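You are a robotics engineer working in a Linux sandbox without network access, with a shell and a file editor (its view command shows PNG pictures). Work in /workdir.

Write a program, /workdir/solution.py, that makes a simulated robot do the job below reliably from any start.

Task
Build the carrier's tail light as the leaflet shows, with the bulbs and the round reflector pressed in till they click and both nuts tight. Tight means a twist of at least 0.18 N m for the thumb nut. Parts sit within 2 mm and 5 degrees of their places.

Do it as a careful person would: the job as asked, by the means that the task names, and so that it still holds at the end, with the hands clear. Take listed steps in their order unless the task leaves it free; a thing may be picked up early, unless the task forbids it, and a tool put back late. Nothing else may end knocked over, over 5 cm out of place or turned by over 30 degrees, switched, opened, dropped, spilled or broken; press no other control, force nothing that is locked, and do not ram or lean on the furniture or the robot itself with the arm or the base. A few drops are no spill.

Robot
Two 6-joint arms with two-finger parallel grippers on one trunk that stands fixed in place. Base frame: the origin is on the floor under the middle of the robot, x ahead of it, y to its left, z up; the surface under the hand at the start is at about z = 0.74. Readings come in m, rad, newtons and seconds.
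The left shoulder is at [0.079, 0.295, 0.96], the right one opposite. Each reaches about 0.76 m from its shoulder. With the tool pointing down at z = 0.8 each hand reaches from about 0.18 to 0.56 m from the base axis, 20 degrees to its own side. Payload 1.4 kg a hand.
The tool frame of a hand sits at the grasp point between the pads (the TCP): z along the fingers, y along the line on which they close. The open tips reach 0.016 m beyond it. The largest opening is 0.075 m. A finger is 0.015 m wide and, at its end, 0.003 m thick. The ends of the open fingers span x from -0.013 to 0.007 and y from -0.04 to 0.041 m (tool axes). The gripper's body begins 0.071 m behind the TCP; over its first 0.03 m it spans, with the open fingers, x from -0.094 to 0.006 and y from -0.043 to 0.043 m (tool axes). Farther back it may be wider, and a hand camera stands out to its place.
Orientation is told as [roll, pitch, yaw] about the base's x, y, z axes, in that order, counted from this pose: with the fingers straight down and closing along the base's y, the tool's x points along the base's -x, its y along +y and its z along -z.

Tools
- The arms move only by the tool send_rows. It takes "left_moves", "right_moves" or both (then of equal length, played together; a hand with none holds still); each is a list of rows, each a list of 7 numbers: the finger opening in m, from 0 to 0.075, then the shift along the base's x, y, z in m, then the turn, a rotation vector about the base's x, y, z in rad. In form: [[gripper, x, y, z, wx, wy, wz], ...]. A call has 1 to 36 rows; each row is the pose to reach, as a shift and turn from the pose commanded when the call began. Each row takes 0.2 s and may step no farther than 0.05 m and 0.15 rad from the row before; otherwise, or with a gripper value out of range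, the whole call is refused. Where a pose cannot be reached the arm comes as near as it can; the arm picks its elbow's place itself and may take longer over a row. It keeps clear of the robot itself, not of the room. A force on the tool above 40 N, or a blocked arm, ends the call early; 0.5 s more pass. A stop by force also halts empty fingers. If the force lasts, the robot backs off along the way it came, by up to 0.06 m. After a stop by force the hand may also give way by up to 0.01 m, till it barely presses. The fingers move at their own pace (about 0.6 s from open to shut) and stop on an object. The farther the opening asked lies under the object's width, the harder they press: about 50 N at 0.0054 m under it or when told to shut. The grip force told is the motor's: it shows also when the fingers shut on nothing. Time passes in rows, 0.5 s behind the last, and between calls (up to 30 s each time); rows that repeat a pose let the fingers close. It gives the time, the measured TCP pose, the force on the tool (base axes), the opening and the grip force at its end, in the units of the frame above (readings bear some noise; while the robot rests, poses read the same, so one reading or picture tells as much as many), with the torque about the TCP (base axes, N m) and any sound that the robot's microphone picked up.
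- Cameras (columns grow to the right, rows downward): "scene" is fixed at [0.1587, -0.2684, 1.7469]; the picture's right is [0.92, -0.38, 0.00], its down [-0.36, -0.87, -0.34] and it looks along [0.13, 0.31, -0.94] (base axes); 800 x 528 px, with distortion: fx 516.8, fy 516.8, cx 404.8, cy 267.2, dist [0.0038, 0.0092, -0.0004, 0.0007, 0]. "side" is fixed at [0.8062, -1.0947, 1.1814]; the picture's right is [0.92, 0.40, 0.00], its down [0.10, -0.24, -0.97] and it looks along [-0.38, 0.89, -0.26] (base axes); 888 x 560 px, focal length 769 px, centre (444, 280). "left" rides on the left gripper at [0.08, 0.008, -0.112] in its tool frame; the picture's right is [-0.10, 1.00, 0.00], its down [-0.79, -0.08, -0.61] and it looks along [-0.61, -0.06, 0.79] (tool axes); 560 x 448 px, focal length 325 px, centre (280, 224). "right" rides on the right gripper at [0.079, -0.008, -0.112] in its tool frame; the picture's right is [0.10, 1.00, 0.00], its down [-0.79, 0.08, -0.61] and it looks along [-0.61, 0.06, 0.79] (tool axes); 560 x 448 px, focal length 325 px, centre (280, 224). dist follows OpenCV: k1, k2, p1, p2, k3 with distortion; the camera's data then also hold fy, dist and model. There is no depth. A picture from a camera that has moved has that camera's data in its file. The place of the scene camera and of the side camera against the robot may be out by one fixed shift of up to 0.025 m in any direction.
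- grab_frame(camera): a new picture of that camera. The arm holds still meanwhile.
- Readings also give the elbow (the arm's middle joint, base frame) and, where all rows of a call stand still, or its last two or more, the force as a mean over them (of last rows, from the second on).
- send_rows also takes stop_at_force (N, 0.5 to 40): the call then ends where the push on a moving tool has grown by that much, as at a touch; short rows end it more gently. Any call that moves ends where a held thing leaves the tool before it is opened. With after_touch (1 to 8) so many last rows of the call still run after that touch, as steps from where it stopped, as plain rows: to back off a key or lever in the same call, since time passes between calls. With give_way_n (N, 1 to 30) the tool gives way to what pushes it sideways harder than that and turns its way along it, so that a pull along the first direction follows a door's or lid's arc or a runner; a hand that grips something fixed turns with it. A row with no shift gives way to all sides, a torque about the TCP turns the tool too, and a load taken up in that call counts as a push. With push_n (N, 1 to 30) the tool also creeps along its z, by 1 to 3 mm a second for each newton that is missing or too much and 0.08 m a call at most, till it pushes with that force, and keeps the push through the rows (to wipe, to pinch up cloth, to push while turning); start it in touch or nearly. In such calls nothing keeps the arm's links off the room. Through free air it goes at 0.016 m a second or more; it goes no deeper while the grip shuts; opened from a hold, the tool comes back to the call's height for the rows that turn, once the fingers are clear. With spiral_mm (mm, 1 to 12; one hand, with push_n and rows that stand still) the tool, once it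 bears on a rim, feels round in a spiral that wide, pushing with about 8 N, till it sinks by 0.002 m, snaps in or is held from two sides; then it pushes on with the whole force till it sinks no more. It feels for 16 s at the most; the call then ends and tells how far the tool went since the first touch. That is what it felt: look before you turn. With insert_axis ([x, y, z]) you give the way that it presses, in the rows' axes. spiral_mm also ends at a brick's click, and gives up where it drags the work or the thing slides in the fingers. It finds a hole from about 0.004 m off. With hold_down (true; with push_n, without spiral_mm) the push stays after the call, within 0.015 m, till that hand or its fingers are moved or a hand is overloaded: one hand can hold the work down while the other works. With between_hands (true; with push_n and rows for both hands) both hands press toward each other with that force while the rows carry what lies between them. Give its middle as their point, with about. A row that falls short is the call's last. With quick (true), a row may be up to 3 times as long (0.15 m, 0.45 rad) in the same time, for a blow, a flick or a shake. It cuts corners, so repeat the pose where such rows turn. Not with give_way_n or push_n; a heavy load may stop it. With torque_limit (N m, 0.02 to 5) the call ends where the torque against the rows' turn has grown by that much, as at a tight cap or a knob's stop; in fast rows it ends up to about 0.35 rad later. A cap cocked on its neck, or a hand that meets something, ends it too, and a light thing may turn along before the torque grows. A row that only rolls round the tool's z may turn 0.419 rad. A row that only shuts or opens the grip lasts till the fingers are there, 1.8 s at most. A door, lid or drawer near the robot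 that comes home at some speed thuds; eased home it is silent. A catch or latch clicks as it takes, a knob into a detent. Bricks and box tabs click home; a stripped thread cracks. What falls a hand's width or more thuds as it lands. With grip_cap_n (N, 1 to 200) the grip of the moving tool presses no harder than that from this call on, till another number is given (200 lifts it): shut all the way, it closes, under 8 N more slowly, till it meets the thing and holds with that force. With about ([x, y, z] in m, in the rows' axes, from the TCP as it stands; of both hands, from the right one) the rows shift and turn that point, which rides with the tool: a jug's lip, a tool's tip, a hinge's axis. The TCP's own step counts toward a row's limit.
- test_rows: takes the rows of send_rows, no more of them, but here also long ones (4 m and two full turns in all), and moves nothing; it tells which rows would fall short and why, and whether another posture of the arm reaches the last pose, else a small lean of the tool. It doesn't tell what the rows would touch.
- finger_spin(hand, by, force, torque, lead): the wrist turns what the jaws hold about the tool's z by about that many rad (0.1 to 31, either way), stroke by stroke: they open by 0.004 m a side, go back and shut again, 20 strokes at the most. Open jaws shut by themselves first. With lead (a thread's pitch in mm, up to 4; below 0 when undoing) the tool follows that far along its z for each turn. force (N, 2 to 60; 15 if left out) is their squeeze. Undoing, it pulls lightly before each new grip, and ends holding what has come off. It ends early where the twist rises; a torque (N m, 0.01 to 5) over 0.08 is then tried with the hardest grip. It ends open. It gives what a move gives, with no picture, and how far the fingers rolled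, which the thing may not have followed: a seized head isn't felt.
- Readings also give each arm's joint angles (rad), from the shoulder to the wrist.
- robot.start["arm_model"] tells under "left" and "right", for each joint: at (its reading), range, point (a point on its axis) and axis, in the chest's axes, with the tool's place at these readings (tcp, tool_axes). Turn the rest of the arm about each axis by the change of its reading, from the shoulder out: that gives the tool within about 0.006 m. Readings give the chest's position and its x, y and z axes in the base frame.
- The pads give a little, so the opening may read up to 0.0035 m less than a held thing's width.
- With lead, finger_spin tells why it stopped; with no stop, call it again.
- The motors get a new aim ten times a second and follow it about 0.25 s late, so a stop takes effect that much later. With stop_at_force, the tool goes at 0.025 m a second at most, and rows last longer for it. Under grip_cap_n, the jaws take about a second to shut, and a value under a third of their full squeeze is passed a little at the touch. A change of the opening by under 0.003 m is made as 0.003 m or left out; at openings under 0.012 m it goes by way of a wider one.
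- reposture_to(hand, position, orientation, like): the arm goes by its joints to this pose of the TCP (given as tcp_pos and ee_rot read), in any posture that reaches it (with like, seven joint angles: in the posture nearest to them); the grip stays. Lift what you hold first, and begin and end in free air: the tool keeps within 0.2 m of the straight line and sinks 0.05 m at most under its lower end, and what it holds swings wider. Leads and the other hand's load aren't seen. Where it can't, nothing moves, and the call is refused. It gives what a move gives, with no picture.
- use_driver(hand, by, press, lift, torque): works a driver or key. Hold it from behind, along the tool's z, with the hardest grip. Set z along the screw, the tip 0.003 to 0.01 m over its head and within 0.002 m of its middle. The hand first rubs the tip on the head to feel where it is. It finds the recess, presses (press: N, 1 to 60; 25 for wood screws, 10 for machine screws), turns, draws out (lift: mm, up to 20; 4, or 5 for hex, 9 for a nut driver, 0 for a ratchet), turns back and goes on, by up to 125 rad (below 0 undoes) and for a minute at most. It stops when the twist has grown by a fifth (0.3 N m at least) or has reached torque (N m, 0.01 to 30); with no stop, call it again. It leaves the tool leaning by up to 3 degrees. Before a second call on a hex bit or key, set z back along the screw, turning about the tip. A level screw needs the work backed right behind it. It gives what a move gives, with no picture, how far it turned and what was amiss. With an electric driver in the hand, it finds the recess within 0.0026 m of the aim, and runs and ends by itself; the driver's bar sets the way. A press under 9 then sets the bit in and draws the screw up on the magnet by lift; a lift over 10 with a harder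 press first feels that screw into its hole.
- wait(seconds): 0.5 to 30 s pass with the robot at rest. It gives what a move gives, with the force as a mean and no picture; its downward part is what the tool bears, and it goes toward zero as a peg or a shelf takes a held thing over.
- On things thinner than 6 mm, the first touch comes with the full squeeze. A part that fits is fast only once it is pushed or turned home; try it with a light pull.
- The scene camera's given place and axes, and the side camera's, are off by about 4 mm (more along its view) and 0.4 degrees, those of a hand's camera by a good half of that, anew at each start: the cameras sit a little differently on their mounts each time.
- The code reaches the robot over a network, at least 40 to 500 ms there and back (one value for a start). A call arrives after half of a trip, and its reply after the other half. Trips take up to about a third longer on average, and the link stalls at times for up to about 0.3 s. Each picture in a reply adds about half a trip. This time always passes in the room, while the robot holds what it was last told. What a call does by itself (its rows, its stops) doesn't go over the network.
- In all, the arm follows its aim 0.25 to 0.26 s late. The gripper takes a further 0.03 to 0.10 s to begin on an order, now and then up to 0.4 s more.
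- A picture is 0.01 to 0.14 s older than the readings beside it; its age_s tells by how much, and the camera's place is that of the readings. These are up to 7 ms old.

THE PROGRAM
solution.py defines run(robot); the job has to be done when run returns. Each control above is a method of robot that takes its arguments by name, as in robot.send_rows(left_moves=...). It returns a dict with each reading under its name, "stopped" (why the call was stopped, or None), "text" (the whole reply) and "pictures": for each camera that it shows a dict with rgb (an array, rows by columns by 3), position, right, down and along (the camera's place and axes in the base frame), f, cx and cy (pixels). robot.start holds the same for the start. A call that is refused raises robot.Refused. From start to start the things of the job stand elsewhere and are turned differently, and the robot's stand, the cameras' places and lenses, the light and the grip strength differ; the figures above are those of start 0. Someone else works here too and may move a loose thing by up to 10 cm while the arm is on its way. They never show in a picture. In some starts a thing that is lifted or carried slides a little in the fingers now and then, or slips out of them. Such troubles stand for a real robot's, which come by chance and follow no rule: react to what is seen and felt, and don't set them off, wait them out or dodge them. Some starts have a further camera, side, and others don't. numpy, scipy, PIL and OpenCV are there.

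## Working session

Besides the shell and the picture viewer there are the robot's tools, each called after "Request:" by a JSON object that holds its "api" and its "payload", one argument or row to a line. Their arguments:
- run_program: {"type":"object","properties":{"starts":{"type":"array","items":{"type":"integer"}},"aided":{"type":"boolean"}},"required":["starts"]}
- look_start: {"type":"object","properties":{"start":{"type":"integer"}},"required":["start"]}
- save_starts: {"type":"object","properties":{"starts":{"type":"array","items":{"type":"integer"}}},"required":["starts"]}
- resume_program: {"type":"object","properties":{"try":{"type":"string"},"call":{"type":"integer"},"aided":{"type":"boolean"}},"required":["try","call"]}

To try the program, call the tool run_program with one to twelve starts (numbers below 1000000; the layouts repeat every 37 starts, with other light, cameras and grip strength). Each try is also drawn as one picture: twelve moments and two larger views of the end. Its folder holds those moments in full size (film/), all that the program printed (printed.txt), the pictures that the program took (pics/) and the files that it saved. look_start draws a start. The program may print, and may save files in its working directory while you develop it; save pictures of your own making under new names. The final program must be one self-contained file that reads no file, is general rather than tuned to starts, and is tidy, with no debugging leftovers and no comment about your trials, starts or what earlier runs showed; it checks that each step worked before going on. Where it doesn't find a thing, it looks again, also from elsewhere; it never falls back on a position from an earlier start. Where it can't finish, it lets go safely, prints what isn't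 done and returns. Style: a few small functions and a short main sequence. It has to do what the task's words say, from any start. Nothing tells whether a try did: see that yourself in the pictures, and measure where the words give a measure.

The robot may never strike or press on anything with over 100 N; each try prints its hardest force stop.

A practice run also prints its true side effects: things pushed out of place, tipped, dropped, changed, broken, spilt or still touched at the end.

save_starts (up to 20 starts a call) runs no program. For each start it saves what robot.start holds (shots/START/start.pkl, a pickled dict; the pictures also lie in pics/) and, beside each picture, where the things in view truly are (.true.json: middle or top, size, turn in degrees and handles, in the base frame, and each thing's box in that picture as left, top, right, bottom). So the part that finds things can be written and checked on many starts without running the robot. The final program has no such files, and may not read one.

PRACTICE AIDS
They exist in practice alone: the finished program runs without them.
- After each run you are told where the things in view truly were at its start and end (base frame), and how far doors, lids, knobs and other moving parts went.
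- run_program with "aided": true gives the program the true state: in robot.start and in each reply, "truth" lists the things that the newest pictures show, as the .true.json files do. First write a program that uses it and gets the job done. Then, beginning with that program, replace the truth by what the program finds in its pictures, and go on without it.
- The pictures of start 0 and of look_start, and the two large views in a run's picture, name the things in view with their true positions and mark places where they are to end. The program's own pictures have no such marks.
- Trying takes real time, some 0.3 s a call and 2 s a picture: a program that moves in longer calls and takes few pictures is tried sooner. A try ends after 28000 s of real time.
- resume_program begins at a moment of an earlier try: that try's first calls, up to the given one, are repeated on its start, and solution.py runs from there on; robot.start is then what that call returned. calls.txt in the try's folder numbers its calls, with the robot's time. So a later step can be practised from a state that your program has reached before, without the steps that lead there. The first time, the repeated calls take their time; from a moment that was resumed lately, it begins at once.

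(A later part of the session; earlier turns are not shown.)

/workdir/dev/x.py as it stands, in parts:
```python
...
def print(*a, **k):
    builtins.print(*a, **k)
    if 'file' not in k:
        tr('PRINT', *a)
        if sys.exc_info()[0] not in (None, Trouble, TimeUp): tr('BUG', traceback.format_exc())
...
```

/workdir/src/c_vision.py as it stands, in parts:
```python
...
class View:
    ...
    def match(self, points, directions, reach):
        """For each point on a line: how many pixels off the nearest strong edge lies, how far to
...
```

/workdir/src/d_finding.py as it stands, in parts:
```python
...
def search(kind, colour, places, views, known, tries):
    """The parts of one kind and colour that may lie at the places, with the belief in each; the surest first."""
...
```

View /workdir/runs/032_start18/film.png

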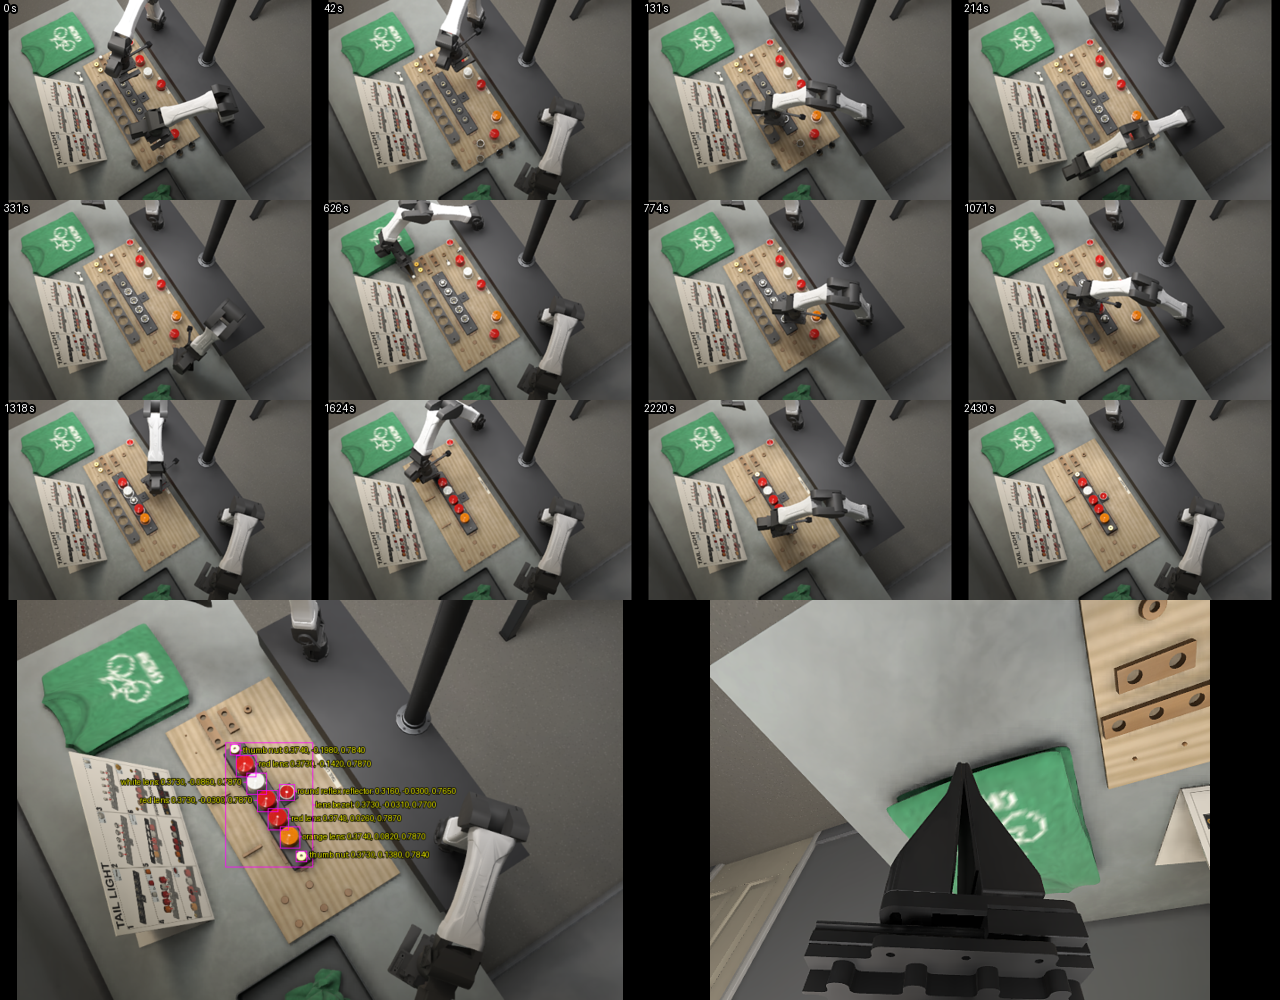

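```bash
cd /workdir && f(){ sed -n "$2p" runs/032_start$1/trace.txt | grep -v '^ #[0-9]* [0-9]*s \(send_r\|wait\).*/[-0-9]* $' | grep -v ' look . ok' | cut -c1-210; echo; }; f 17 440,560; f 25 370,505
```

```text
   in hand bulb[-0.7 -0.5 39.1] ax(-0.2 0.9) moved [0.1 0.0 -0.0] belief 0.60  mid [-147.7 275.4 798.3] tilt 1 ['bulb[-148.0 276.0 798.0] t1 z[0.78, 0.816]']
   in hand bulb[-0.2 -0.4 39.0] ax(-1.6 0.7) moved [0.1 -0.0 -0.1] belief 0.27  mid [1.1 111.1 825.0] tilt 1 ['bulb[1.0 111.0 825.0] t1 z[0.806, 0.843]']
   approached [0.0 112.0 784.4] miss [-0.0 -0.2 -1.4]
   in hand bulb[-0.3 -0.5 38.9] ax(-1.7 0.7) moved [-0.1 -0.0 -0.1] belief 0.36  mid [0.4 111.6 801.7] tilt 1 ['bulb[0.0 112.0 801.0] t1 z[0.783, 0.819]']
   step [-5.0] to mouth [-0.6 1.3 -2.9]
   step [-5.0] to mouth [0.0 0.2 -7.9]
   touched down from [0.0 0.2 2.5] miss [0.4 -0.1 0.9] 
   inserted bulb calls 24
CHECKPOINT 370 bulb5 cpu 44
   examined bulb white [0.2 111.3 789.2] tilt 1 belief 0.61 moved 0.4 ['bulb[0.0 112.0 788.0] t0 z[0.77, 0.806]']
   approached [-0.1 111.0 811.2] miss [-0.1 -0.9 -3.3]
PRINT trying again: the bulb did not click
CHECKPOINT 398 bulb5 cpu 45
   examined bulb white [164.8 -292.2 748.9] tilt 87 belief 0.52 moved 0.3 ['bulb[165.0 -293.0 749.0] t90 z[0.738, 0.761]']
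PLAN bulb[176.2 -306.1 747.8] ax(-39.3 50.5) white -> bulb[-99.7 -168.5 749.5] ax(-0.9 -4.9) right cost 4.3 lean 50 width 19 tool z [0.38, -0.46, -0.8]
   hover belief bulb 0.22 [164.6 -292.8 748.9]
   approached [157.9 -284.6 749.3] miss [0.2 -0.5 -0.1]
   in hand bulb[-21.6 -0.3 31.3] ax(49.9 0.7) moved [0.5 -0.0 1.1] belief 0.43  mid [165.1 -293.2 777.1] tilt 86 ['bulb[165.0 -293.0 778.0] t90 z[0.767, 0.79]']
   in hand bulb[-21.6 -0.2 31.3] ax(50.1 0.7) moved [-0.0 0.1 0.1] belief 0.48  mid [-104.7 -172.0 775.7] tilt 5 ['bulb[-104.0 -171.0 776.0] t8 z[0.757, 0.796]']
   approached [-99.7 -168.5 753.5] miss [0.8 0.6 0.8]
   touched down from [0.8 0.6 4.8] miss [-1.4 -0.8 -0.9] 
CHECKPOINT 434 bulb5 cpu 50
   examined bulb white [-99.9 -167.8 767.0] tilt 1 belief 0.61 moved 3.2 ['bulb[-100.0 -168.0 767.0] t0 z[0.749, 0.785]']
PLAN bulb[-99.8 -167.6 749.0] ax(-0.1 -0.6) white -> bulb[0.0 -112.0 769.0] ax(0.0 0.0) right cost 1.0 lean 0 width 19 tool z [0.0, 0.01, -1.0]

   in hand bulb[-0.8 0.1 39.1] ax(-1.1 -0.1) moved [-0.3 0.1 -0.1] belief 0.42  mid [29.2 -267.3 799.2] tilt 0 ['bulb[29.0 -267.0 798.0] t0 z[0.78, 0.816]']
   in hand bulb[-0.9 0.2 39.0] ax(-1.4 -0.0) moved [-0.2 0.1 -0.1] belief 0.49  mid [-0.4 -110.9 823.6] tilt 0 ['bulb[-0.0 -111.0 823.0] t1 z[0.804, 0.841]']
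   approached [0.0 -112.0 784.4] miss [-1.0 -0.5 -0.6]
   in hand bulb[-0.9 0.2 39.1] ax(-1.3 0.0) moved [-0.0 0.1 0.0] belief 0.24  mid [-0.9 -113.0 802.0] tilt 1 ['bulb[-1.0 -113.0 801.0] t1 z[0.782, 0.819]']
   step [-5.0] to mouth [-0.1 -0.1 -1.4]
   step [-5.0] to mouth [-1.7 -0.4 -7.4]
   touched down from [-1.7 -0.4 3.0] miss [-1.0 -0.2 1.1] 
   inserted bulb calls 21
CHECKPOINT 312 bulb5 cpu 38
   examined bulb white [-0.1 -112.4 790.0] tilt 1 belief 0.82 moved 1.0 ['bulb[-0.0 -112.0 788.0] t0 z[0.77, 0.806]']
   approached [-0.1 -112.2 812.0] miss [0.1 0.2 0.4]
PRINT trying again: the bulb did not click
CHECKPOINT 329 bulb5 cpu 39
   examined bulb white [-103.7 -193.2 758.4] tilt 88 belief 0.66 moved 0.5 ['bulb[-104.0 -193.0 758.0] t90 z[0.747, 0.77]']
PLAN bulb[-110.5 -209.9 757.9] ax(22.2 67.7) white -> bulb[110.0 -240.0 749.0] ax(0.0 0.0) right cost 4.1 lean -55 width 19 tool z [-0.21, -0.51, -0.83]
   hover belief bulb 0.69 [-103.6 -193.3 758.3]
   approached [-100.2 -185.0 759.6] miss [-0.2 -0.1 2.0]
   in hand bulb[19.3 -0.0 31.5] ax(-55.1 0.3) moved [-0.8 0.2 1.7] belief 0.57  mid [-105.1 -194.4 783.6] tilt 89 ['bulb[-105.0 -194.0 785.0] t90 z[0.774, 0.797]']
   in hand bulb[19.4 -0.0 31.2] ax(-55.3 0.4) moved [0.1 0.0 -0.3] belief 0.46  mid [107.0 -238.9 780.0] tilt 0 ['bulb[106.0 -240.0 780.0] t1 z[0.762, 0.798]']
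   approached [110.0 -240.0 753.0] miss [-0.2 0.2 -1.8]
   touched down from [-0.2 0.2 2.2] miss [1.0 -0.1 -0.2] 
CHECKPOINT 363 bulb5 cpu 43
   examined bulb white [109.8 -241.8 767.7] tilt 0 belief 0.75 moved 2.5 ['bulb[110.0 -242.0 767.0] t0 z[0.749, 0.785]']
PLAN bulb[109.9 -241.8 749.7] ax(-0.4 0.0) white -> bulb[0.0 -112.0 769.0] ax(0.0 0.0) right cost 1.3 lean 0 width 19 tool z [0.01, -0.0, -1.0]
   hover belief bulb 0.66 [110.0 -241.8 767.7]
   approached [110.5 -242.6 777.7] miss [0.0 0.3 -1.0]
   in hand bulb[-0.7 0.4 39.5] ax(-1.0 -0.2) moved [0.0 0.4 -0.1] belief 0.43  mid [111.0 -241.3 799.3] tilt 1 ['bulb[111.0 -241.0 799.0] t1 z[0.781, 0.817]']
   in hand bulb[-0.6 0.6 39.4] ax(-1.1 -0.6) moved [0.0 0.0 -0.0] belief 0.52  mid [3.7 -113.9 825.6] tilt 1 ['bulb[3.0 -114.0 825.0] t0 z[0.807, 0.843]']
   approached [0.0 -112.0 784.4] miss [0.3 -0.5 21.2]
PRINT trying again: the bulb does not go into its seat
```

```bash
cd /workdir && sed -n 478,506p runs/032_start17/trace.txt | cut -c1-190; echo; sed -n 405,423p runs/032_start25/trace.txt | cut -c1-190; echo; sed -n 893,917p runs/032_start23/trace.txt | cut -c1-190;  echo; sed -n 1235,1258p runs/032_start23/trace.txt | cut -c1-190
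```

```text
 #374 528s send_r l n9 [-36.5 11.2 -1.8]  tcp[346.4 55.6 843.7] F[ 0.2 -2.3 -0.4] T-0.06 w74.9/0 
 #375 look l ok tool [-25.2 132.7 843.7] corr [-0.8 -0.4 -0.5] n 124 0.80
   examined bulb white [0.2 111.3 789.2] tilt 1 belief 0.61 moved 0.4 ['bulb[0.0 112.0 788.0] t0 z[0.77, 0.806]']
 #376 531s send_r l n6 [25.3 -23.2 -6.6]  tcp[369.5 32.0 837.9] F[-5.9  6.  -0.4] T0.01 w0.0/11 
 #377 look l ok tool [-2.5 112.5 837.9] corr [0.6 0.6 0.6] n 317 0.88
 #378 533s send_r l n1 [2.1 -0.3 -0.2]  tcp[372.1 30.3 839.4] F[ 3.9 -2.8 -0.4] T-0.04 w0.0/11 
 #379 534s send_r l n1 [-1.4 1.7 0.2]  tcp[371.8 32.2 838.9] F[ 4.5 -3.1  0.1] T-0.01 w0.0/11 
 #380 534s send_r l n1 [-1.0 -0.7 0.1]  tcp[371.7 32.3 838.6] F[-0.6 -0.1 -0.2] T0.00 w0.0/11 
 #381 536s send_r l n1 [-0.4 -0.5 0.0]  tcp[370.2 31.0 839.0] F[ 2.8 -1.1  0. ] T-0.07 w0.0/11 
 #382 536s send_r l n1 [0.5 0.7 -0.0]  tcp[371.3 32.6 839.0] F[-0.6  0.4  0.1] T0.04 w0.0/11 
 #383 538s send_r l n1 [0.1 -2.1 -0.1]  tcp[371.5 31.6 839.0] F[-2.7  1.9  0.8] T0.00 w0.0/11 
 #384 539s send_r l n3 [-2.1 1.6 -16.1]  tcp[369.7 33.4 824.8] F[-7.5  6.3  0.2] T-0.01 w0.0/11 
 #385 540s send_r l n1 [1.8 -2.2 -0.2]  tcp[370.6 31.2 824.9] F[-1.6  1.5 -0.3] T0.01 w0.0/11 
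 #386 541s send_r l n1 [0.4 0.5 -0.0]  tcp[372.0 31.5 823.6] F[-5.   3.1  0.4] T0.03 w0.0/10 
 #387 542s send_r l n1 [-0.8 0.6 0.1]  tcp[371.1 31.1 823.1] F[ 1.2 -1.2  0.9] T0.03 w0.0/10 
 #388 543s send_r l n1 [-0.1 0.6 0.0]  tcp[371.0 32.8 823.1] F[-5.2  3.4  0.1] T0.00 w0.0/11 
 #389 544s send_r l n1 [1.2 -2.1 -0.2]  tcp[371.2 30.8 823.7] F[-3.8  2.4  0.4] T0.01 w0.0/11 
 #390 545s send_r l n1 [-1.1 1.6 0.1]  tcp[370.7 30.6 824.1] F[ 4.9 -3.3 -0.4] T-0.01 w0.0/11 
   approached [-0.1 111.0 811.2] miss [-0.1 -0.9 -3.3]
 #391 546s send_r l n2 [-4.0 2.7 -11.1]  tcp[370.1 32.0 822.5] F[-0.4 -0.2  4.1] T-0.03 w0.0/11 
 #392 547s send_r l n3 [-5.7 5.4 -16.0]  tcp[369.5 32.8 821.7] F[ 0.4 -0.9 10.6] T-0.01 w0.0/11 
 #393 549s send_r l n3 [-6.2 5.7 -15.6]  tcp[367.9 33.8 820.0] F[-1.2  0.6 14.7] T-0.03 w0.0/11 
 #394 550s send_r l n3 [-5.9 5.1 -15.1]  tcp[367.6 34.1 819.1] F[-1.3  0.4 21.7] T-0.04 w0.0/11 
 #395 551s send_r l n3 [-6.6 6.1 -14.8]  tcp[365.9 35.5 816.9] F[ 0.1 -0.4 28. ] T0.01 w0.0/11 
 #396 553s send_r l n3 [-6.0 5.0 -14.3]  tcp[364.3 36.1 812.6] F[ 0.3 -1.4 32.5] T0.00 w0.0/10 
 #397 555s send_r l n9 [34.3 -30.7 86.8]  tcp[369.7 32.6 823.2] F[ 1.2 -0.2  0.9] T0.05 w0.0/11 
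 #398 557s send_r l n3 [-0.6 0.9 30.8]  tcp[369.2 33.2 849.5] F[-0.6  0.4 -1.3] T-0.02 w0.0/11 
PRINT trying again: the bulb did not click
CHECKPOINT 398 bulb5 cpu 45

 #315 look r ok tool [-15.3 -124.9 848.0] corr [0.6 -0.2 0.4] n 158 0.88
 #316 365s send_r r n7 [31.5 -12.0 -4.9]  tcp[442.4 -123.6 844.9] F[3.5 2.9 0.3] T-0.05 w74.6/0 
 #317 look r ok tool [17.3 -134.4 846.4] corr [-0.7 -0.2 0.0] n 171 0.83
   examined bulb white [-0.1 -112.4 790.0] tilt 1 belief 0.82 moved 1.0 ['bulb[-0.0 -112.0 788.0] t0 z[0.77, 0.806]']
 #318 366s send_r r n3 [-18.4 21.4 -7.9]  tcp[422.4 -103.4 836.9] F[-7.1 -2.1 -0.7] T-0.03 w32.8/0 
 #319 look r ok tool [-1.5 -114.3 838.8] corr [-0.2 0.3 -0.0] n 187 0.80
 #320 367s send_r r n1 [1.3 2.2 -0.3]  tcp[424.2 -100.9 837.1] F[-7.5 -3.9  0.7] T0.04 w0.0/18 
 #321 369s send_r r n3 [-2.4 -1.4 -16.2]  tcp[423.8 -100.5 826.6] F[0.9 0.4 0.8] T-0.03 w0.0/17 
 #322 369s send_r r n1 [-0.9 -1.2 0.2]  tcp[423.8 -100.9 826.3] F[ 1.3  1.4 -1. ] T-0.03 w0.0/18 
   approached [-0.1 -112.2 812.0] miss [0.1 0.2 0.4]
 #323 370s send_r r n2 [-7.1 -1.1 -11.8]  tcp[419.9 -102.2 819.9] F[2.3 0.9 4.2] T0.04 w0.0/18 
 #324 372s send_r r n3 [-12.6 -3.3 -17.0]  tcp[418.9 -102.7 819.6] F[1.1 0.2 9.6] T-0.04 w0.0/18 
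 #325 373s send_r r n3 [-13.1 -3.9 -16.1]  tcp[416.7 -103.9 818.0] F[ 1.2  1.4 15.9] T0.08 w0.0/18 
 #326 374s send_r r n3 [-12.6 -3.1 -15.1]  tcp[416.3 -104.5 817.6] F[-1.1  0.1 22.8] T0.05 w0.0/17 
 #327 375s send_r r n3 [-13.6 -4.4 -14.3]  tcp[413.4 -106.3 813.4] F[-0.7  0.3 26.8] T0.06 w0.0/18 
 #328 377s send_r r n8 [60.4 17.0 74.4]  tcp[422.0 -102.1 821.0] F[0.6 0.1 0.4] T0.02 w0.0/18 
 #329 378s send_r r n3 [-1.1 -1.3 30.2]  tcp[420.8 -104.0 848.7] F[-4.7 -3.7 -1.8] T-0.07 w0.0/18 
PRINT trying again: the bulb did not click
CHECKPOINT 329 bulb5 cpu 39

   inserted bulb calls 16
CHECKPOINT 707 bulb2 cpu 69
 #708 927s send_r l n5 [-10.1 -11.3 8.8]  tcp[462.8 56.7 846.1] F[-3.1  0.7 -0.5] T0.02 w23.2/0 
 #709 929s send_r l n2 [0.0 0.0 0.0]  tcp[462.1 56.7 845.3] F[ 2.4 -0.8 -0.6] T0.03 w75.0/0 
 #710 look l ok tool [-9.6 -11.5 847.7] corr [-0.1 -0.0 -0.7] n 125 0.83
 #711 931s send_r l n8 [-25.7 24.6 -10.2]  tcp[438.4 80.9 839.9] F[-7.4  2.   0.5] T0.06 w75.0/0 
 #712 look l ok tool [-32.9 12.5 842.0] corr [0.4 0.2 0.2] n 209 0.92
   examined bulb white [0.4 -0.1 789.4] tilt 2 belief 0.67 moved 0.8 ['bulb[0.0 0.0 788.0] t0 z[0.77, 0.806]']
 #713 935s send_r l n10 [33.5 -13.4 -1.4]  tcp[471.2 68.1 832.1] F[ 7.5 -3.1  0.5] T-0.05 w0.0/27 
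 #714 look l ok tool [-0.6 -0.9 833.9] corr [-0.4 -0.1 0.6] n 116 0.92
 #715 936s send_r l n1 [1.3 0.9 -0.3]  tcp[471.3 69.0 832.4] F[-5.1  3.5 -0.8] T-0.10 w0.0/27 
 #716 937s send_r l n1 [1.1 0.3 -0.1]  tcp[473.1 70.9 832.9] F[-8.6  3.8 -0.9] T0.06 w0.0/28 
 #717 938s send_r l n2 [-1.9 2.4 -11.9]  tcp[472.4 71.5 827.1] F[-9.7  3.6  0.3] T0.00 w0.0/27 
 #718 939s send_r l n1 [0.4 -1.3 0.2]  tcp[472.4 69.6 826.6] F[-0.6  1.1  0.2] T-0.01 w0.0/28 
   approached [0.7 0.4 811.4] miss [-0.3 -0.1 0.7]
 #719 940s send_r l n2 [-5.5 5.3 -14.8]  tcp[471.1 70.8 821.0] F[ 1.8 -1.1  4.5] T0.02 w0.0/28 
 #720 942s send_r l n3 [-10.8 9.7 -21.4]  tcp[470.6 71.3 820.0] F[ 2.5 -2.5 11.2] T0.00 w0.0/27 
 #721 943s send_r l n3 [-12.3 10.0 -20.3]  tcp[469.0 70.7 819.0] F[ 4.1 -2.3 16.2] T-0.07 w0.0/26 
 #722 944s send_r l n3 [-11.7 9.2 -19.1]  tcp[465.6 72.6 817.1] F[ 1.1 -0.8 22.6] T-0.01 w0.0/27 
 #723 946s send_r l n3 [-10.0 9.6 -17.9]  tcp[463.8 72.8 814.2] F[ 0.2 -0.1 27.6] T0.00 w0.0/27 
 #724 947s send_r l n3 [-12.6 9.5 -16.8]  tcp[462.9 73.7 810.3] F[ 0.7 -1.  32.3] T0.02 w0.0/28 
 #725 950s send_r l n10 [64.4 -54.6 110.6]  tcp[470.6 69.7 821.7] F[ 1.7 -0.1  0.7] T-0.03 w0.0/27 
 #726 951s send_r l n3 [-1.9 0.1 30.3]  tcp[469.9 69.8 849.5] F[ 1.7 -0.2 -1.2] T0.00 w0.0/27 
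PRINT trying again: the bulb did not click
CHECKPOINT 726 bulb2 cpu 70

 #979 1278s send_r l n6 [-12.7 -10.4 0.6]  tcp[464.5 -1.0 849.6] F[-3.7 -0.2  2. ] T0.06 w24.6/0 
 #980 1280s send_r l n2 [0.0 0.0 0.0]  tcp[463.1 0.2 847.5] F[-2.1  0.9  0.2] T0.06 w74.7/0 
 #981 look l ok tool [-9.3 -68.3 850.3] corr [0.2 -0.6 -0.1] n 137 0.79
 #982 1282s send_r l n7 [-27.9 14.7 -4.4]  tcp[436.1 16.0 838.5] F[-3.7  2.1  0.3] T0.11 w74.7/0 
 #983 look l ok tool [-36.2 -51.4 841.2] corr [0.3 0.5 0.0] n 275 0.96
   examined bulb white [0.5 -56.0 788.7] tilt 0 belief 0.81 moved 0.5 ['bulb[0.0 -56.0 788.0] t0 z[0.77, 0.806]']
 #984 1289s send_r l n28 [37.4 -5.0 -4.5]  tcp[475.0 11.1 842.5] F[-5.9  6.6  0.1] T0.02 w0.0/0 
 #985 look l ok tool [0.2 -55.5 840.6] corr [0.2 0.3 0.4] n 270 0.90
 #986 1290s send_r l n1 [-1.2 -1.3 -0.6]  tcp[473.8 10.6 840.5] F[-1.   0.6  0.6] T0.02 w0.0/0 
 #987 1292s send_r l n3 [-1.2 0.8 -13.6]  tcp[472.4 10.5 828.1] F[ 0.5 -0.4  0.7] T0.00 w0.0/0 
 #988 1293s send_r l n1 [1.4 -0.4 0.3]  tcp[473.2 10.6 825.5] F[-2.5  2.4  0.1] T0.01 w0.0/0 
 #989 1294s send_r l n1 [0.7 -0.6 0.1]  tcp[473.2 10.3 825.6] F[-1.5  1.6  0.3] T-0.04 w0.0/0 
 #990 1294s send_r l n1 [0.8 -0.2 0.2]  tcp[474.2 8.8 825.8] F[ 5.8 -5.2 -0.6] T-0.03 w0.0/0 
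 #991 1295s send_r l n1 [-3.1 3.6 -0.1]  tcp[473.9 10.4 825.3] F[ 0.8 -0.8  1. ] T0.01 w0.0/0 
   approached [0.4 -56.0 810.7] miss [-0.3 0.3 -3.4]
 #992 1297s send_r l n3 [-6.1 1.2 -16.0]  tcp[473.1 9.8 824.1] F[-6.2  5.5  4. ] T0.03 w0.0/0 
 #993 1298s send_r l n3 [-15.9 6.4 -25.3]  tcp[472.7 10.5 823.0] F[ 1.2 -0.3  9.9] T0.03 w0.0/0 
 #994 1299s send_r l n3 [-16.5 7.7 -23.6]  tcp[471.4 9.1 820.9] F[-0.7  0.7 15.4] T-0.01 w0.0/0 
 #995 1301s send_r l n3 [-17.3 8.0 -21.9]  tcp[470.1 10.2 818.6] F[ 2.1 -2.6 23.2] T0.06 w0.0/0 
 #996 1302s send_r l n3 [-17.0 7.8 -20.3]  tcp[467.7 11.0 813.0] F[ 0.9  0.  28.2] T-0.02 w0.0/0 
 #997 1304s send_r l n9 [76.6 -34.0 108.8]  tcp[475.6 10.7 825.2] F[-6.9  4.5 -0.6] T0.07 w0.0/0 
 #998 1306s send_r l n3 [1.6 0.5 32.4]  tcp[474.3 9.7 851.9] F[ 1.9 -2.6 -2.1] T0.01 w0.0/0 
PRINT trying again: the bulb did not click
CHECKPOINT 998 bulb2 cpu 96
```

```bash
cd /workdir && cat > tmp/pr.py <<'EOF'
import re,glob,sys,numpy as np
for d in sorted(glob.glob('/workdir/runs/%s_*'%sys.argv[1])):
    L=[l.split() for l in open(d+'/lags.txt')]; P=[int(l[0]) for l in L if l[3]=='press']
    T={int(m[1]):l for l in open(d+'/trace.txt') for m in [re.match(r' #(\d+) \d+s send',l)] if m}
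    groups=np.split(np.array(P),np.flatnonzero(np.diff(P)>1)+1) if P else []
    print(d[-11:])
    for g in groups:
        o='';p0=None
        for n in g:
            l=T[n]; p=np.array(re.search(r'tcp\[(.*?)\]',l)[1].split(),float); F=np.array(re.search(r' F\[(.*?)\]',l)[1].split(),float)
            if p0 is None: p0=p
            o+=' %.0fN(%.0f,%.0f,%.1f)%s'%(F[2],*(p-p0),'*' if 'snap' in l else '')
        print('  ',g[0],T[g[0]].split()[3],p0.round(),o)
EOF
./py tmp/pr.py 032
```

```text
032_start17
   391 l [370.  32. 822.]  4N(0,0,0.0) 11N(-1,1,-0.8) 15N(-2,2,-2.5) 22N(-2,2,-3.4) 28N(-4,4,-5.6) 32N(-6,4,-9.9) 1N(-0,1,0.7)
   491 r [ 374. -190.  822.]  4N(0,0,0.0) 9N(-0,0,-0.9) 15N(-0,0,-1.6) 20N(-0,1,-3.2)* -1N(-2,-0,0.2)
   588 r [ 373. -133.  821.]  6N(0,0,0.0) 9N(-0,0,-0.7) 15N(-0,1,-2.4)* -0N(-0,1,0.3)
   707 r [372. -76. 822.]  4N(0,0,0.0) 9N(0,-1,-0.8) 16N(0,-1,-2.0) 21N(-1,-0,-3.7)* -3N(-1,-1,0.3)
   875 r [372. -20. 823.]  5N(0,0,0.0) 10N(-0,-0,-1.1) 16N(-1,-1,-2.2) 22N(-0,-1,-4.0)* -1N(-0,1,0.1)
   1111 l [369.  33. 822.]  5N(0,0,0.0) 10N(-1,0,-0.9) 15N(-2,0,-2.9)* -1N(1,1,0.3)
   1789 r [312. -74. 790.]  4N(0,0,0.0) 11N(-0,-0,-1.1) 15N(0,-0,-1.9) 20N(0,-1,-3.4)* 0N(0,-1,-0.8)
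032_start18
   292 r [ 374. -147.  824.]  4N(0,0,0.0) 10N(-0,0,-0.4) 16N(-0,-0,-0.9) 22N(0,0,-2.1)* -0N(-2,-1,0.0)
   355 r [375. -92. 824.]  5N(0,0,0.0) 11N(-0,-0,-0.5) 16N(-0,-0,-1.8)* -0N(-1,-1,0.0)
   485 r [373. -38. 824.]  5N(0,0,0.0) 12N(0,-1,-0.5) 16N(0,-2,-2.2)* -1N(-0,0,-0.2)
   581 l [371.  82. 823.]  3N(0,0,0.0) 10N(0,-1,-0.8) 16N(-1,-1,-1.7) 21N(-1,-0,-3.6)* -1N(-0,-0,0.8)
   706 l [370.  26. 823.]  2N(0,0,0.0) 11N(-0,-0,-1.2) 15N(-1,-0,-1.8) 22N(-2,-1,-3.6)* -1N(0,1,0.4)
   1494 r [318. -39. 792.]  4N(0,0,0.0) 11N(-1,1,-0.5) 16N(-2,1,-2.0)* -0N(-1,1,0.3)
032_start21
   348 l [472.   7. 825.]  6N(0,0,0.0) 10N(-0,1,-2.0) 16N(-2,2,-4.3) 21N(-3,2,-6.4)* 1N(4,-2,3.0)
   493 l [472. 229. 821.]  2N(0,0,0.0) 9N(-0,-1,-1.1) 14N(-1,-1,-2.4) 21N(-1,-0,-4.4)* 0N(-0,2,-0.2)
   662 l [474. 176. 823.]  6N(0,0,0.0) 9N(-1,1,-1.4) 15N(-1,-0,-2.7) 20N(-1,0,-4.5)* 1N(-1,-1,0.5)
   811 l [471. 119. 824.]  3N(0,0,0.0) 9N(-0,0,-1.6) 15N(-1,0,-3.0) 21N(-1,1,-4.8)* -1N(2,1,2.2)
   919 l [468.  62. 823.]  3N(0,0,0.0) 10N(-0,-1,-1.2) 15N(-2,-2,-3.6)* 0N(3,-3,4.0)
   1696 l [415. 114. 789.]  4N(0,0,0.0) 10N(-0,-0,-1.0) 14N(-1,-1,-1.9) 21N(-1,-1,-3.8)* -0N(-1,1,0.6)
032_start22
   334 r [367. -35. 822.]  3N(0,0,0.0) 10N(-0,1,-1.0) 14N(-0,0,-2.3) 20N(-0,0,-4.4)* -1N(1,-1,0.4)
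   450 l [375. 129. 823.]  4N(0,0,0.0) 9N(0,0,-0.5) 16N(-0,0,-1.0) 22N(-0,-0,-2.2)* -1N(-1,1,0.3)
   577 l [373. 184. 822.]  4N(0,0,0.0) 10N(0,1,-0.3) 15N(0,1,-0.7) 22N(0,1,-2.3)* -1N(1,1,0.7)
   713 l [375.  74. 823.]  5N(0,0,0.0) 11N(0,-0,-0.6) 17N(-0,0,-2.2)* -0N(2,-1,1.3)
   916 l [374.  19. 821.]  3N(0,0,0.0) 12N(1,1,-0.9) 16N(-0,1,-2.4)* 0N(-0,-1,-0.2)
   1685 l [320.  74. 791.]  5N(0,0,0.0) 10N(-0,-0,-0.4) 17N(-1,-0,-1.0) 23N(-1,-0,-2.0)* 0N(-0,1,-0.5)
032_start23
   385 r [469. -34. 824.]  6N(0,0,0.0) 10N(-1,-0,-1.8) 17N(-3,-1,-4.0) 23N(-3,-2,-7.1)* 0N(0,-0,0.1)
   484 l [470. 182. 820.]  3N(0,0,0.0) 10N(-0,1,-0.4) 18N(-1,0,-2.3)* 0N(1,-0,0.5)
   596 l [471. 126. 820.]  3N(0,0,0.0) 10N(-1,-0,-1.4) 16N(-1,1,-3.0)* 0N(-0,-2,0.9)
   719 l [471.  71. 821.]  4N(0,0,0.0) 11N(-0,0,-1.0) 16N(-2,-0,-2.0) 23N(-6,2,-3.9) 28N(-7,2,-6.8) 32N(-8,3,-10.7) 1N(-0,-1,0.7)
   992 l [473.  10. 824.]  4N(0,0,0.0) 10N(-0,1,-1.1) 15N(-2,-1,-3.2) 23N(-3,0,-5.5) 28N(-5,1,-11.1) -1N(2,1,1.1)
   1384 r [470.  21. 826.]  2N(0,0,0.0) 11N(-1,-1,-2.3) 17N(-3,-2,-5.0) 22N(-4,-1,-6.9)* 0N(0,1,0.4)
   1405 l [470.  70. 821.]  4N(0,0,0.0) 10N(-1,0,-1.1) 18N(-2,1,-2.3) 22N(-2,2,-3.9)* 0N(1,-1,2.1)
   2084 l [416.  69. 791.]  3N(0,0,0.0)* 0N(1,0,0.6)
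032_start24
   564 r [ 422. -138.  822.]  4N(0,0,0.0) 10N(0,-0,-0.8) 14N(-1,0,-3.1)* -1N(-2,0,0.1)
   658 r [419. -83. 823.]  5N(0,0,0.0) 10N(-1,0,-1.1) 16N(-1,1,-3.3)* -1N(-0,-1,0.2)
   759 r [417. -29. 823.]  4N(0,0,0.0) 10N(-1,-0,-1.5) 16N(-2,0,-3.2)* 0N(1,0,0.1)
   870 l [424.  30. 821.]  4N(0,0,0.0) 10N(-1,0,-0.9) 16N(-1,2,-1.7) 22N(-2,2,-3.4)* -1N(0,-0,-0.3)
   982 l [422.  84. 820.]  5N(0,0,0.0) 11N(-0,0,-0.7) 17N(-0,2,-2.3)* 1N(1,0,-0.6)
   1715 r [359. -24. 792.]  4N(0,0,0.0) 8N(-0,0,-1.1) 16N(-2,1,-2.9)* -1N(-1,-1,-0.2)
032_start25
   323 r [ 420. -102.  820.]  4N(0,0,0.0) 10N(-1,-0,-0.3) 16N(-3,-2,-1.9) 23N(-4,-2,-2.3) 27N(-6,-4,-6.5) 0N(2,0,1.1)
   530 l [421. 130. 822.]  4N(0,0,0.0) 11N(0,1,-1.1) 15N(-0,0,-1.9) 21N(-0,1,-3.6)* -0N(0,1,-0.3)
   654 r [423. -45. 820.]  4N(0,0,0.0) 10N(-1,-0,-0.9) 16N(-2,-1,-1.6) 22N(-2,-2,-3.5)* -1N(1,-1,-0.5)
   730 l [418.  75. 821.]  2N(0,0,0.0) 9N(-1,-1,-1.1) 14N(-2,-1,-3.1)* -0N(1,0,-0.2)
   861 l [418.  19. 821.]  4N(0,0,0.0) 10N(-1,-0,-1.1) 16N(-2,0,-2.6) 20N(-3,1,-4.9)* -1N(2,-1,0.1)
   989 r [ 422. -100.  820.]  6N(0,0,0.0) 11N(-1,-1,-0.7) 15N(-2,-0,-1.9)* -0N(0,-1,-0.5)
   1697 l [360.  19. 790.]  3N(0,0,0.0) 10N(-1,-0,-1.2) 14N(-2,-1,-3.1)* 0N(0,1,0.0)
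032_start28
   400 r [372. -48. 823.]  3N(0,0,0.0) 9N(-1,-0,-0.8) 16N(-1,0,-2.2)* -1N(0,0,-0.3)
   545 l [372.  16. 822.]  4N(0,0,0.0) 9N(0,1,-1.1) 15N(-2,0,-2.3) 21N(-0,1,-3.6)* -0N(1,-1,-0.5)
   630 l [374. 182. 822.]  3N(0,0,0.0) 10N(0,0,-0.8) 15N(-0,-0,-1.3) 20N(-0,-0,-2.6)* -3N(-1,2,0.3)
   737 l [373. 126. 822.]  6N(0,0,0.0) 11N(0,0,-0.6) 15N(0,0,-1.9)* 1N(1,0,-0.4)
   925 l [375.  70. 823.]  4N(0,0,0.0) 9N(0,0,-0.8) 15N(0,1,-2.3)* -2N(-1,0,0.3)
   1678 l [316.  69. 791.]  3N(0,0,0.0) 10N(-0,-0,-0.5) 16N(-1,0,-1.1) 21N(-1,-0,-2.7)* -1N(-1,1,-0.6)
032_start30
032_start53
   373 r [ 469. -191.  821.]  4N(0,0,0.0) 8N(-0,0,-1.5) 15N(-0,0,-2.6) 19N(-1,0,-4.9)* 0N(2,-1,1.7)
   547 r [ 467. -136.  822.]  2N(0,0,0.0) 10N(-0,-0,-1.4) 16N(-1,0,-2.8) 21N(-2,1,-5.1)* -1N(0,1,0.7)
   612 r [466. -78. 822.]  5N(0,0,0.0) 10N(-1,0,-2.0) 17N(-2,0,-3.6) 22N(-2,-0,-6.0)* -0N(-0,-0,0.6)
   746 l [470.  22. 827.]  4N(0,0,0.0) 9N(-1,0,-1.8) 17N(-1,-0,-4.4)* -1N(1,1,-0.2)
   849 r [467. -23. 823.]  4N(0,0,0.0) 10N(-1,0,-1.8) 16N(-1,-0,-3.4) 20N(-3,-0,-6.7)* -1N(1,-1,1.9)
   1598 r [408. -77. 790.]  4N(0,0,0.0) 11N(-0,0,-1.4) 16N(-1,1,-2.6) 20N(-1,1,-4.5)* -1N(1,-0,0.4)
```

```bash
cd /workdir && cat > f.sh <<'EOF'
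#!/bin/bash
# f.sh RUN from,to [width]: those lines of the trace without the plain calls
sed -n "$2p" /workdir/runs/$1/trace.txt | grep -v '^ #[0-9]* [0-9]*s \(send_r\|wait\).*/[-0-9]* $' | grep -v ' look . ok' | cut -c1-${3:-210}; echo
EOF
chmod +x f.sh; ./f.sh 032_start53 520,575; ./f.sh 032_start53 950,1000; ./f.sh 032_start21 630,680; ./f.sh 032_start18 1205,1420; ./f.sh 032_start28 1520,1640
```

```text
CHECKPOINT 422 bulb4 cpu 44
   examined bulb white [-150.9 -239.4 768.8] tilt 1 belief 0.68 moved 2.6 ['bulb[-151.0 -240.0 767.0] t0 z[0.749, 0.785]']
PLAN bulb[-151.2 -239.1 750.8] ax(0.9 -0.8) white -> bulb[0.0 -56.0 769.0] ax(0.0 0.0) right cost 1.1 lean 0 width 19 tool z [-0.02, 0.01, -1.0]
   hover belief bulb 0.64 [-151.1 -239.6 768.8]
   approached [-151.9 -239.7 778.8] miss [0.0 0.3 -3.0]
   in hand bulb[-0.2 -0.8 36.8] ax(0.8 1.1) moved [0.0 -0.3 0.2] belief 0.55  mid [-146.0 -240.1 801.2] tilt 1 ['bulb[-146.0 -240.0 799.0] t1 z[0.781, 0.818]']
PRINT trying again: the bulb sits wrong in the hand
   in hand bulb[-0.5 -0.8 37.2] ax(0.7 1.2) moved [-0.3 0.0 0.4] belief 0.51  mid [-145.6 -240.1 800.7] tilt 1 ['bulb[-145.0 -240.0 799.0] t1 z[0.781, 0.818]']
   in hand bulb[-0.5 -0.7 37.3] ax(0.9 1.2) moved [-0.0 0.0 0.1] belief 0.32  mid [-148.0 -239.5 781.0] tilt 0 ['bulb[-148.0 -239.0 780.0] t1 z[0.762, 0.798]']
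   approached [-150.0 -240.0 753.0] miss [-0.3 -0.3 0.1]
   touched down from [-0.3 -0.3 4.1] miss [-0.2 -0.1 0.6] 
CHECKPOINT 454 bulb4 cpu 47
   EXAMINE FAILED bulb white [-128.4 -101.8 758.5] tilt 90 belief 0.02 moved 7.9 []
FIND [-123.1 -95.9 758.9]

   hover belief bulb 0.34 [167.0 -166.7 748.8]
   approached [158.6 -173.3 748.9] miss [-0.8 0.1 0.1]
 #778 look r UNLOCATED tool [151.1 -177.7 789.5] corr [0.0 0.0 0.0] n 22 0.32
   in hand bulb[-24.5 0.1 27.8] ax(57.0 -0.5) moved [-0.4 -0.1 -0.4] belief 0.50  mid [165.3 -167.0 779.6] tilt 90 ['bulb[166.0 -166.0 779.0] t90 z[0.767, 0.79]']
PRINT trying again: the bulb sits wrong in the hand
 #780 look r UNLOCATED tool [151.1 -177.5 789.1] corr [0.0 0.0 0.0] n 11 0.98
   in hand bulb[-24.3 0.1 27.6] ax(57.1 -0.5) moved [0.1 -0.0 -0.2] belief 0.50  mid [165.1 -167.0 779.3] tilt 90 ['bulb[166.0 -166.0 779.0] t90 z[0.767, 0.79]']
   in hand bulb[-24.3 0.1 27.5] ax(57.3 -0.5) moved [0.0 -0.0 -0.0] belief 0.35  mid [-79.6 -179.1 780.7] tilt 10 ['bulb[-80.0 -179.0 779.0] t9 z[0.759, 0.799]']
   approached [-80.5 -176.9 754.1] miss [-0.2 0.4 -2.1]
   touched down from [-0.2 0.4 1.9] miss [0.0 0.2 0.7] 
CHECKPOINT 793 bulb1 cpu 77

   examined bulb white [-126.2 -170.4 758.9] tilt 88 belief 0.62 moved 0.6 ['bulb[-126.0 -171.0 759.0] t90 z[0.747, 0.771]']
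PLAN bulb[-133.2 -187.0 758.3] ax(22.8 67.1) white -> bulb[-160.5 273.1 750.1] ax(1.7 -9.8) left cost 5.2 lean 65 width 19 tool z [-0.15, -0.36, -0.92]
   hover belief bulb 0.55 [-126.1 -170.3 758.9]
   approached [-122.0 -160.5 759.3] miss [-0.2 0.4 0.4]
   in hand bulb[-25.5 -0.0 23.1] ax(67.4 -0.1) moved [0.2 -0.1 -0.0] belief 0.42  mid [-124.4 -170.9 790.4] tilt 90 ['bulb[-125.0 -172.0 790.0] t90 z[0.778, 0.802]']
PRINT trying again: the bulb sits wrong in the hand
   in hand bulb[-25.5 -0.0 23.0] ax(67.7 -0.1) moved [0.0 -0.0 -0.1] belief 0.42  mid [-124.2 -170.9 790.5] tilt 91 ['bulb[-125.0 -172.0 790.0] t90 z[0.778, 0.802]']
   in hand bulb[-25.5 -0.0 22.9] ax(68.3 -0.3) moved [0.1 -0.0 0.1] belief 0.34  mid [-96.0 -190.8 775.0] tilt 91 ['bulb[-96.0 -192.0 775.0] t90 z[0.763, 0.786]']
   approached [-103.1 -207.7 762.3] miss [-0.3 0.5 -0.9]
   touched down from [-0.3 0.5 3.1] miss [0.2 -0.0 0.1] 

   examined lens red [0.3 -0.0 786.7] tilt 0 belief 0.72 moved 0.6 ['lens[0.0 0.0 787.0] t0 z[0.763, 0.811]']
CHECKPOINT 935 bezel1 cpu 87
   examined bezel  [96.8 -0.2 763.6] tilt 0 belief 0.73 moved 0.3 ['bezel[97.0 0.0 763.0] t0 z[0.759, 0.768]']
PLAN bezel[96.8 -0.2 759.1] ax(0.1 0.0)  -> bezel[0.0 0.0 766.0] ax(0.0 0.0) right cost 1.4 lean -15 width 58 tool z [-0.0, 0.26, -0.97]
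   hover belief bezel 0.81 [96.9 0.3 763.5]
   approached [96.9 -0.8 764.2] miss [0.2 0.1 -4.8]
   in hand bezel[-0.7 0.3 13.0] ax(-15.2 -0.1) moved [0.1 0.3 0.2] belief 0.66  mid [94.4 -1.8 787.9] tilt 1 ['bezel[94.0 -1.0 788.0] t1 z[0.782, 0.795]']
PRINT trying again: the bezel sits wrong in the hand
   in hand bezel[-0.7 0.3 13.0] ax(-15.2 -0.1) moved [-0.0 0.0 0.1] belief 0.66  mid [94.3 -1.5 787.9] tilt 1 ['bezel[95.0 -1.0 788.0] t1 z[0.782, 0.795]']
   touched down from [-2.2 -0.9 23.8] [-0.4 -0.9 24.6] miss [-3.9 -2.3 -2.8] [-3.3 -2.3 -1.1] 
CHECKPOINT 968 lens5 cpu 89
   examined lens red [-0.6 55.5 787.9] tilt 0 belief 0.66 moved 1.2 ['lens[0.0 56.0 787.0] t0 z[0.763, 0.811]']
CHECKPOINT 973 lens4 cpu 90
   examined lens white [0.6 -55.5 787.3] tilt 0 belief 0.75 moved 0.8 ['lens[1.0 -55.0 787.0] t0 z[0.763, 0.811]']
CHECKPOINT 977 lens3 cpu 90
   examined lens orange [0.1 111.9 787.3] tilt 0 belief 0.67 moved 0.3 ['lens[0.0 112.0 787.0] t0 z[0.763, 0.811]']
CHECKPOINT 981 lens2 cpu 91
   examined lens red [-0.1 -111.5 787.2] tilt 0 belief 0.71 moved 0.5 ['lens[0.0 -112.0 787.0] t0 z[0.763, 0.811]']
CHECKPOINT 985 lens1 cpu 91
   examined lens red [-0.0 0.0 787.6] tilt 1 belief 0.68 moved 0.6 ['lens[0.0 0.0 787.0] t0 z[0.763, 0.811]']
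CHECKPOINT 989 bezel1 cpu 92
   examined bezel  [92.2 -2.5 763.3] tilt 1 belief 0.66 moved 2.2 ['bezel[92.0 -2.0 763.0] t0 z[0.759, 0.768]']
PLAN bezel[92.2 -2.5 758.8] ax(0.7 -0.2)  -> bezel[0.0 0.0 766.0] ax(0.0 0.0) right cost 1.4 lean -15 width 58 tool z [-0.01, 0.26, -0.97]
   hover belief bezel 0.79 [92.3 -2.5 763.2]
   approached [92.3 -3.6 763.9] miss [0.0 -0.2 -0.1]
   in hand bezel[0.3 0.2 17.5] ax(-15.0 0.1) moved [0.2 0.2 0.4] belief 0.69  mid [90.2 -4.2 789.2] tilt 1 ['bezel[90.0 -4.0 790.0] t1 z[0.784, 0.796]']
   in hand bezel[0.3 0.2 17.6] ax(-15.0 0.2) moved [0.0 0.0 0.1] belief 0.63  mid [-2.1 -2.5 826.6] tilt 1 ['bezel[-2.0 -3.0 827.0] t0 z[0.821, 0.832]']
   approached [0.0 112.0 815.0] miss [0.7 -0.3 -2.1] [0.2 -0.3 -2.3]
   in hand bezel[0.3 0.2 17.6] ax(-15.0 0.3) moved [-0.0 0.0 0.0] belief 0.61  mid [1.1 -0.1 817.3] tilt 0 ['bezel[1.0 1.0 817.0] t1 z[0.812, 0.823]']
   step [-5.0] to mouth [-0.7 -1.1 -2.9] [-0.6 -1.1 -2.8]
   step [-5.0] to mouth [0.6 -0.5 -7.8] [0.3 -0.5 -8.8]
   touched down from [0.6 -0.5 37.2] [0.3 -0.5 36.2] miss [-0.6 -0.8 0.4] [-1.0 -0.8 -0.2] 
   inserted bezel calls 33
CHECKPOINT 1044 bezel1 cpu 94
   examined bezel  [-0.4 -2.1 772.3] tilt 0 belief 0.41 moved 1.9 ['bezel[-1.0 -1.0 770.0] t0 z[0.766, 0.775]']
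CHECKPOINT 1053 nut2 cpu 96
   examined nut brass [63.0 -250.9 758.1] tilt 1 belief 0.73 moved 0.1 []
PLAN nut[63.1 -251.0 748.6] ax(-0.3 0.4) brass -> nut[0.0 -168.0 775.0] ax(0.0 0.0) right cost 0.2 lean 0 width 24 tool z [0.01, -0.01, -1.0]
   hover belief nut 0.56 [63.1 -251.0 758.2]
   approached [62.1 -251.0 761.2] miss [-0.0 -0.3 0.2]
   in hand nut[-2.6 0.3 24.2] ax(1.5 -0.6) moved [0.2 0.1 0.2] belief 0.50  mid [66.0 -252.3 789.8] tilt 2 []
 #1072 1566s send_r r n4 [-65.8 84.2 19.3]  tcp[375.0 -202.7 830.6] F[-1.2  0.2 -0.1] T0.00 w0.4/0 stopped in row 4 (right hand): the held thing left the tool; the commanded pose is now the measured one
PRINT trying again: stopped in row 4 (right hand): the held thing left the tool; the commanded pose is now the measured one
FIND [4.6 -171.0 814.2]
FOUND nut[103.3 -212.0 760.7] missing []
CHECKPOINT 1082 nut2 cpu 98
   examined nut brass [66.0 -290.9 758.1] tilt 0 belief 0.75 moved 0.3 []
PLAN nut[66.0 -291.0 748.6] ax(0.2 0.3) brass -> nut[0.0 -168.0 775.0] ax(0.0 0.0) right cost 0.3 lean 0 width 24 tool z [-0.0, -0.0, -1.0]
   hover belief nut 0.57 [65.8 -290.8 758.2]
   approached [64.8 -290.8 761.2] miss [-0.2 0.3 0.8]

   examined bezel  [96.6 -0.0 763.6] tilt 0 belief 0.70 moved 0.4 ['bezel[97.0 0.0 763.0] t0 z[0.759, 0.768]']
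PLAN bezel[96.6 -0.0 759.1] ax(0.0 -0.1)  -> bezel[0.0 0.0 766.0] ax(0.0 0.0) left cost 0.9 lean -5 width 58 tool z [-0.0, -0.09, -1.0]
   hover belief bezel 0.79 [96.5 0.5 763.4]
   approached [96.5 1.5 764.3] miss [-0.8 0.8 -8.0]
   in hand bezel[-2.8 0.0 9.5] ax(-4.7 0.6) moved [-0.9 0.1 -0.6] belief 0.60  mid [94.6 0.5 790.2] tilt 0 ['bezel[95.0 0.0 791.0] t1 z[0.786, 0.796]']
PRINT trying again: the bezel sits wrong in the hand
 #1201 look l UNLOCATED tool [94.6 3.8 796.2] corr [0.0 0.0 0.0] n 29 0.81
   in hand bezel[-2.8 0.0 9.5] ax(-4.7 0.6) moved [-0.1 0.0 -0.0] belief 0.60  mid [94.7 0.3 791.5] tilt 0 ['bezel[95.0 0.0 791.0] t1 z[0.786, 0.796]']
   touched down from [-2.7 0.8 25.3] [-3.3 0.8 23.9] miss [-8.0 5.3 -4.4] [-8.4 5.3 -6.9] 
CHECKPOINT 1208 lens5 cpu 114
   examined lens white [0.2 -55.5 787.8] tilt 0 belief 0.73 moved 1.0 ['lens[0.0 -56.0 787.0] t0 z[0.763, 0.811]']
CHECKPOINT 1213 lens4 cpu 114
   examined lens orange [0.1 111.7 787.1] tilt 0 belief 0.66 moved 0.3 ['lens[0.0 112.0 787.0] t0 z[0.763, 0.811]']
CHECKPOINT 1217 lens3 cpu 114
   examined lens red [-0.3 56.3 787.7] tilt 0 belief 0.63 moved 0.8 ['lens[0.0 56.0 787.0] t0 z[0.763, 0.811]']
CHECKPOINT 1221 lens2 cpu 115
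   examined lens red [-0.7 0.1 787.7] tilt 0 belief 0.63 moved 1.0 ['lens[0.0 0.0 787.0] t0 z[0.763, 0.811]']
CHECKPOINT 1225 lens1 cpu 115
   examined lens red [-0.5 -112.6 787.5] tilt 0 belief 0.64 moved 0.9 ['lens[0.0 -112.0 787.0] t0 z[0.763, 0.811]']
CHECKPOINT 1229 bezel1 cpu 116
   examined bezel  [87.7 3.1 763.6] tilt 0 belief 0.72 moved 1.8 ['bezel[88.0 3.0 763.0] t0 z[0.759, 0.768]']
PLAN bezel[87.7 3.1 759.1] ax(0.1 0.1)  -> bezel[0.0 0.0 766.0] ax(0.0 0.0) left cost 0.8 lean 0 width 58 tool z [-0.0, -0.0, -1.0]
   hover belief bezel 0.76 [87.7 2.9 763.5]
   approached [87.7 3.9 764.5] miss [0.3 -0.2 -3.8]
   in hand bezel[-1.0 0.0 13.5] ax(0.2 -0.2) moved [0.1 0.0 0.3] belief 0.57  mid [86.8 4.0 790.1] tilt 0 ['bezel[87.0 4.0 790.0] t0 z[0.785, 0.795]']
   in hand bezel[-1.1 0.0 13.6] ax(0.2 -0.3) moved [-0.1 -0.0 0.1] belief 0.58  mid [-2.1 2.7 823.6] tilt 1 ['bezel[-2.0 3.0 824.0] t1 z[0.818, 0.83]']
```

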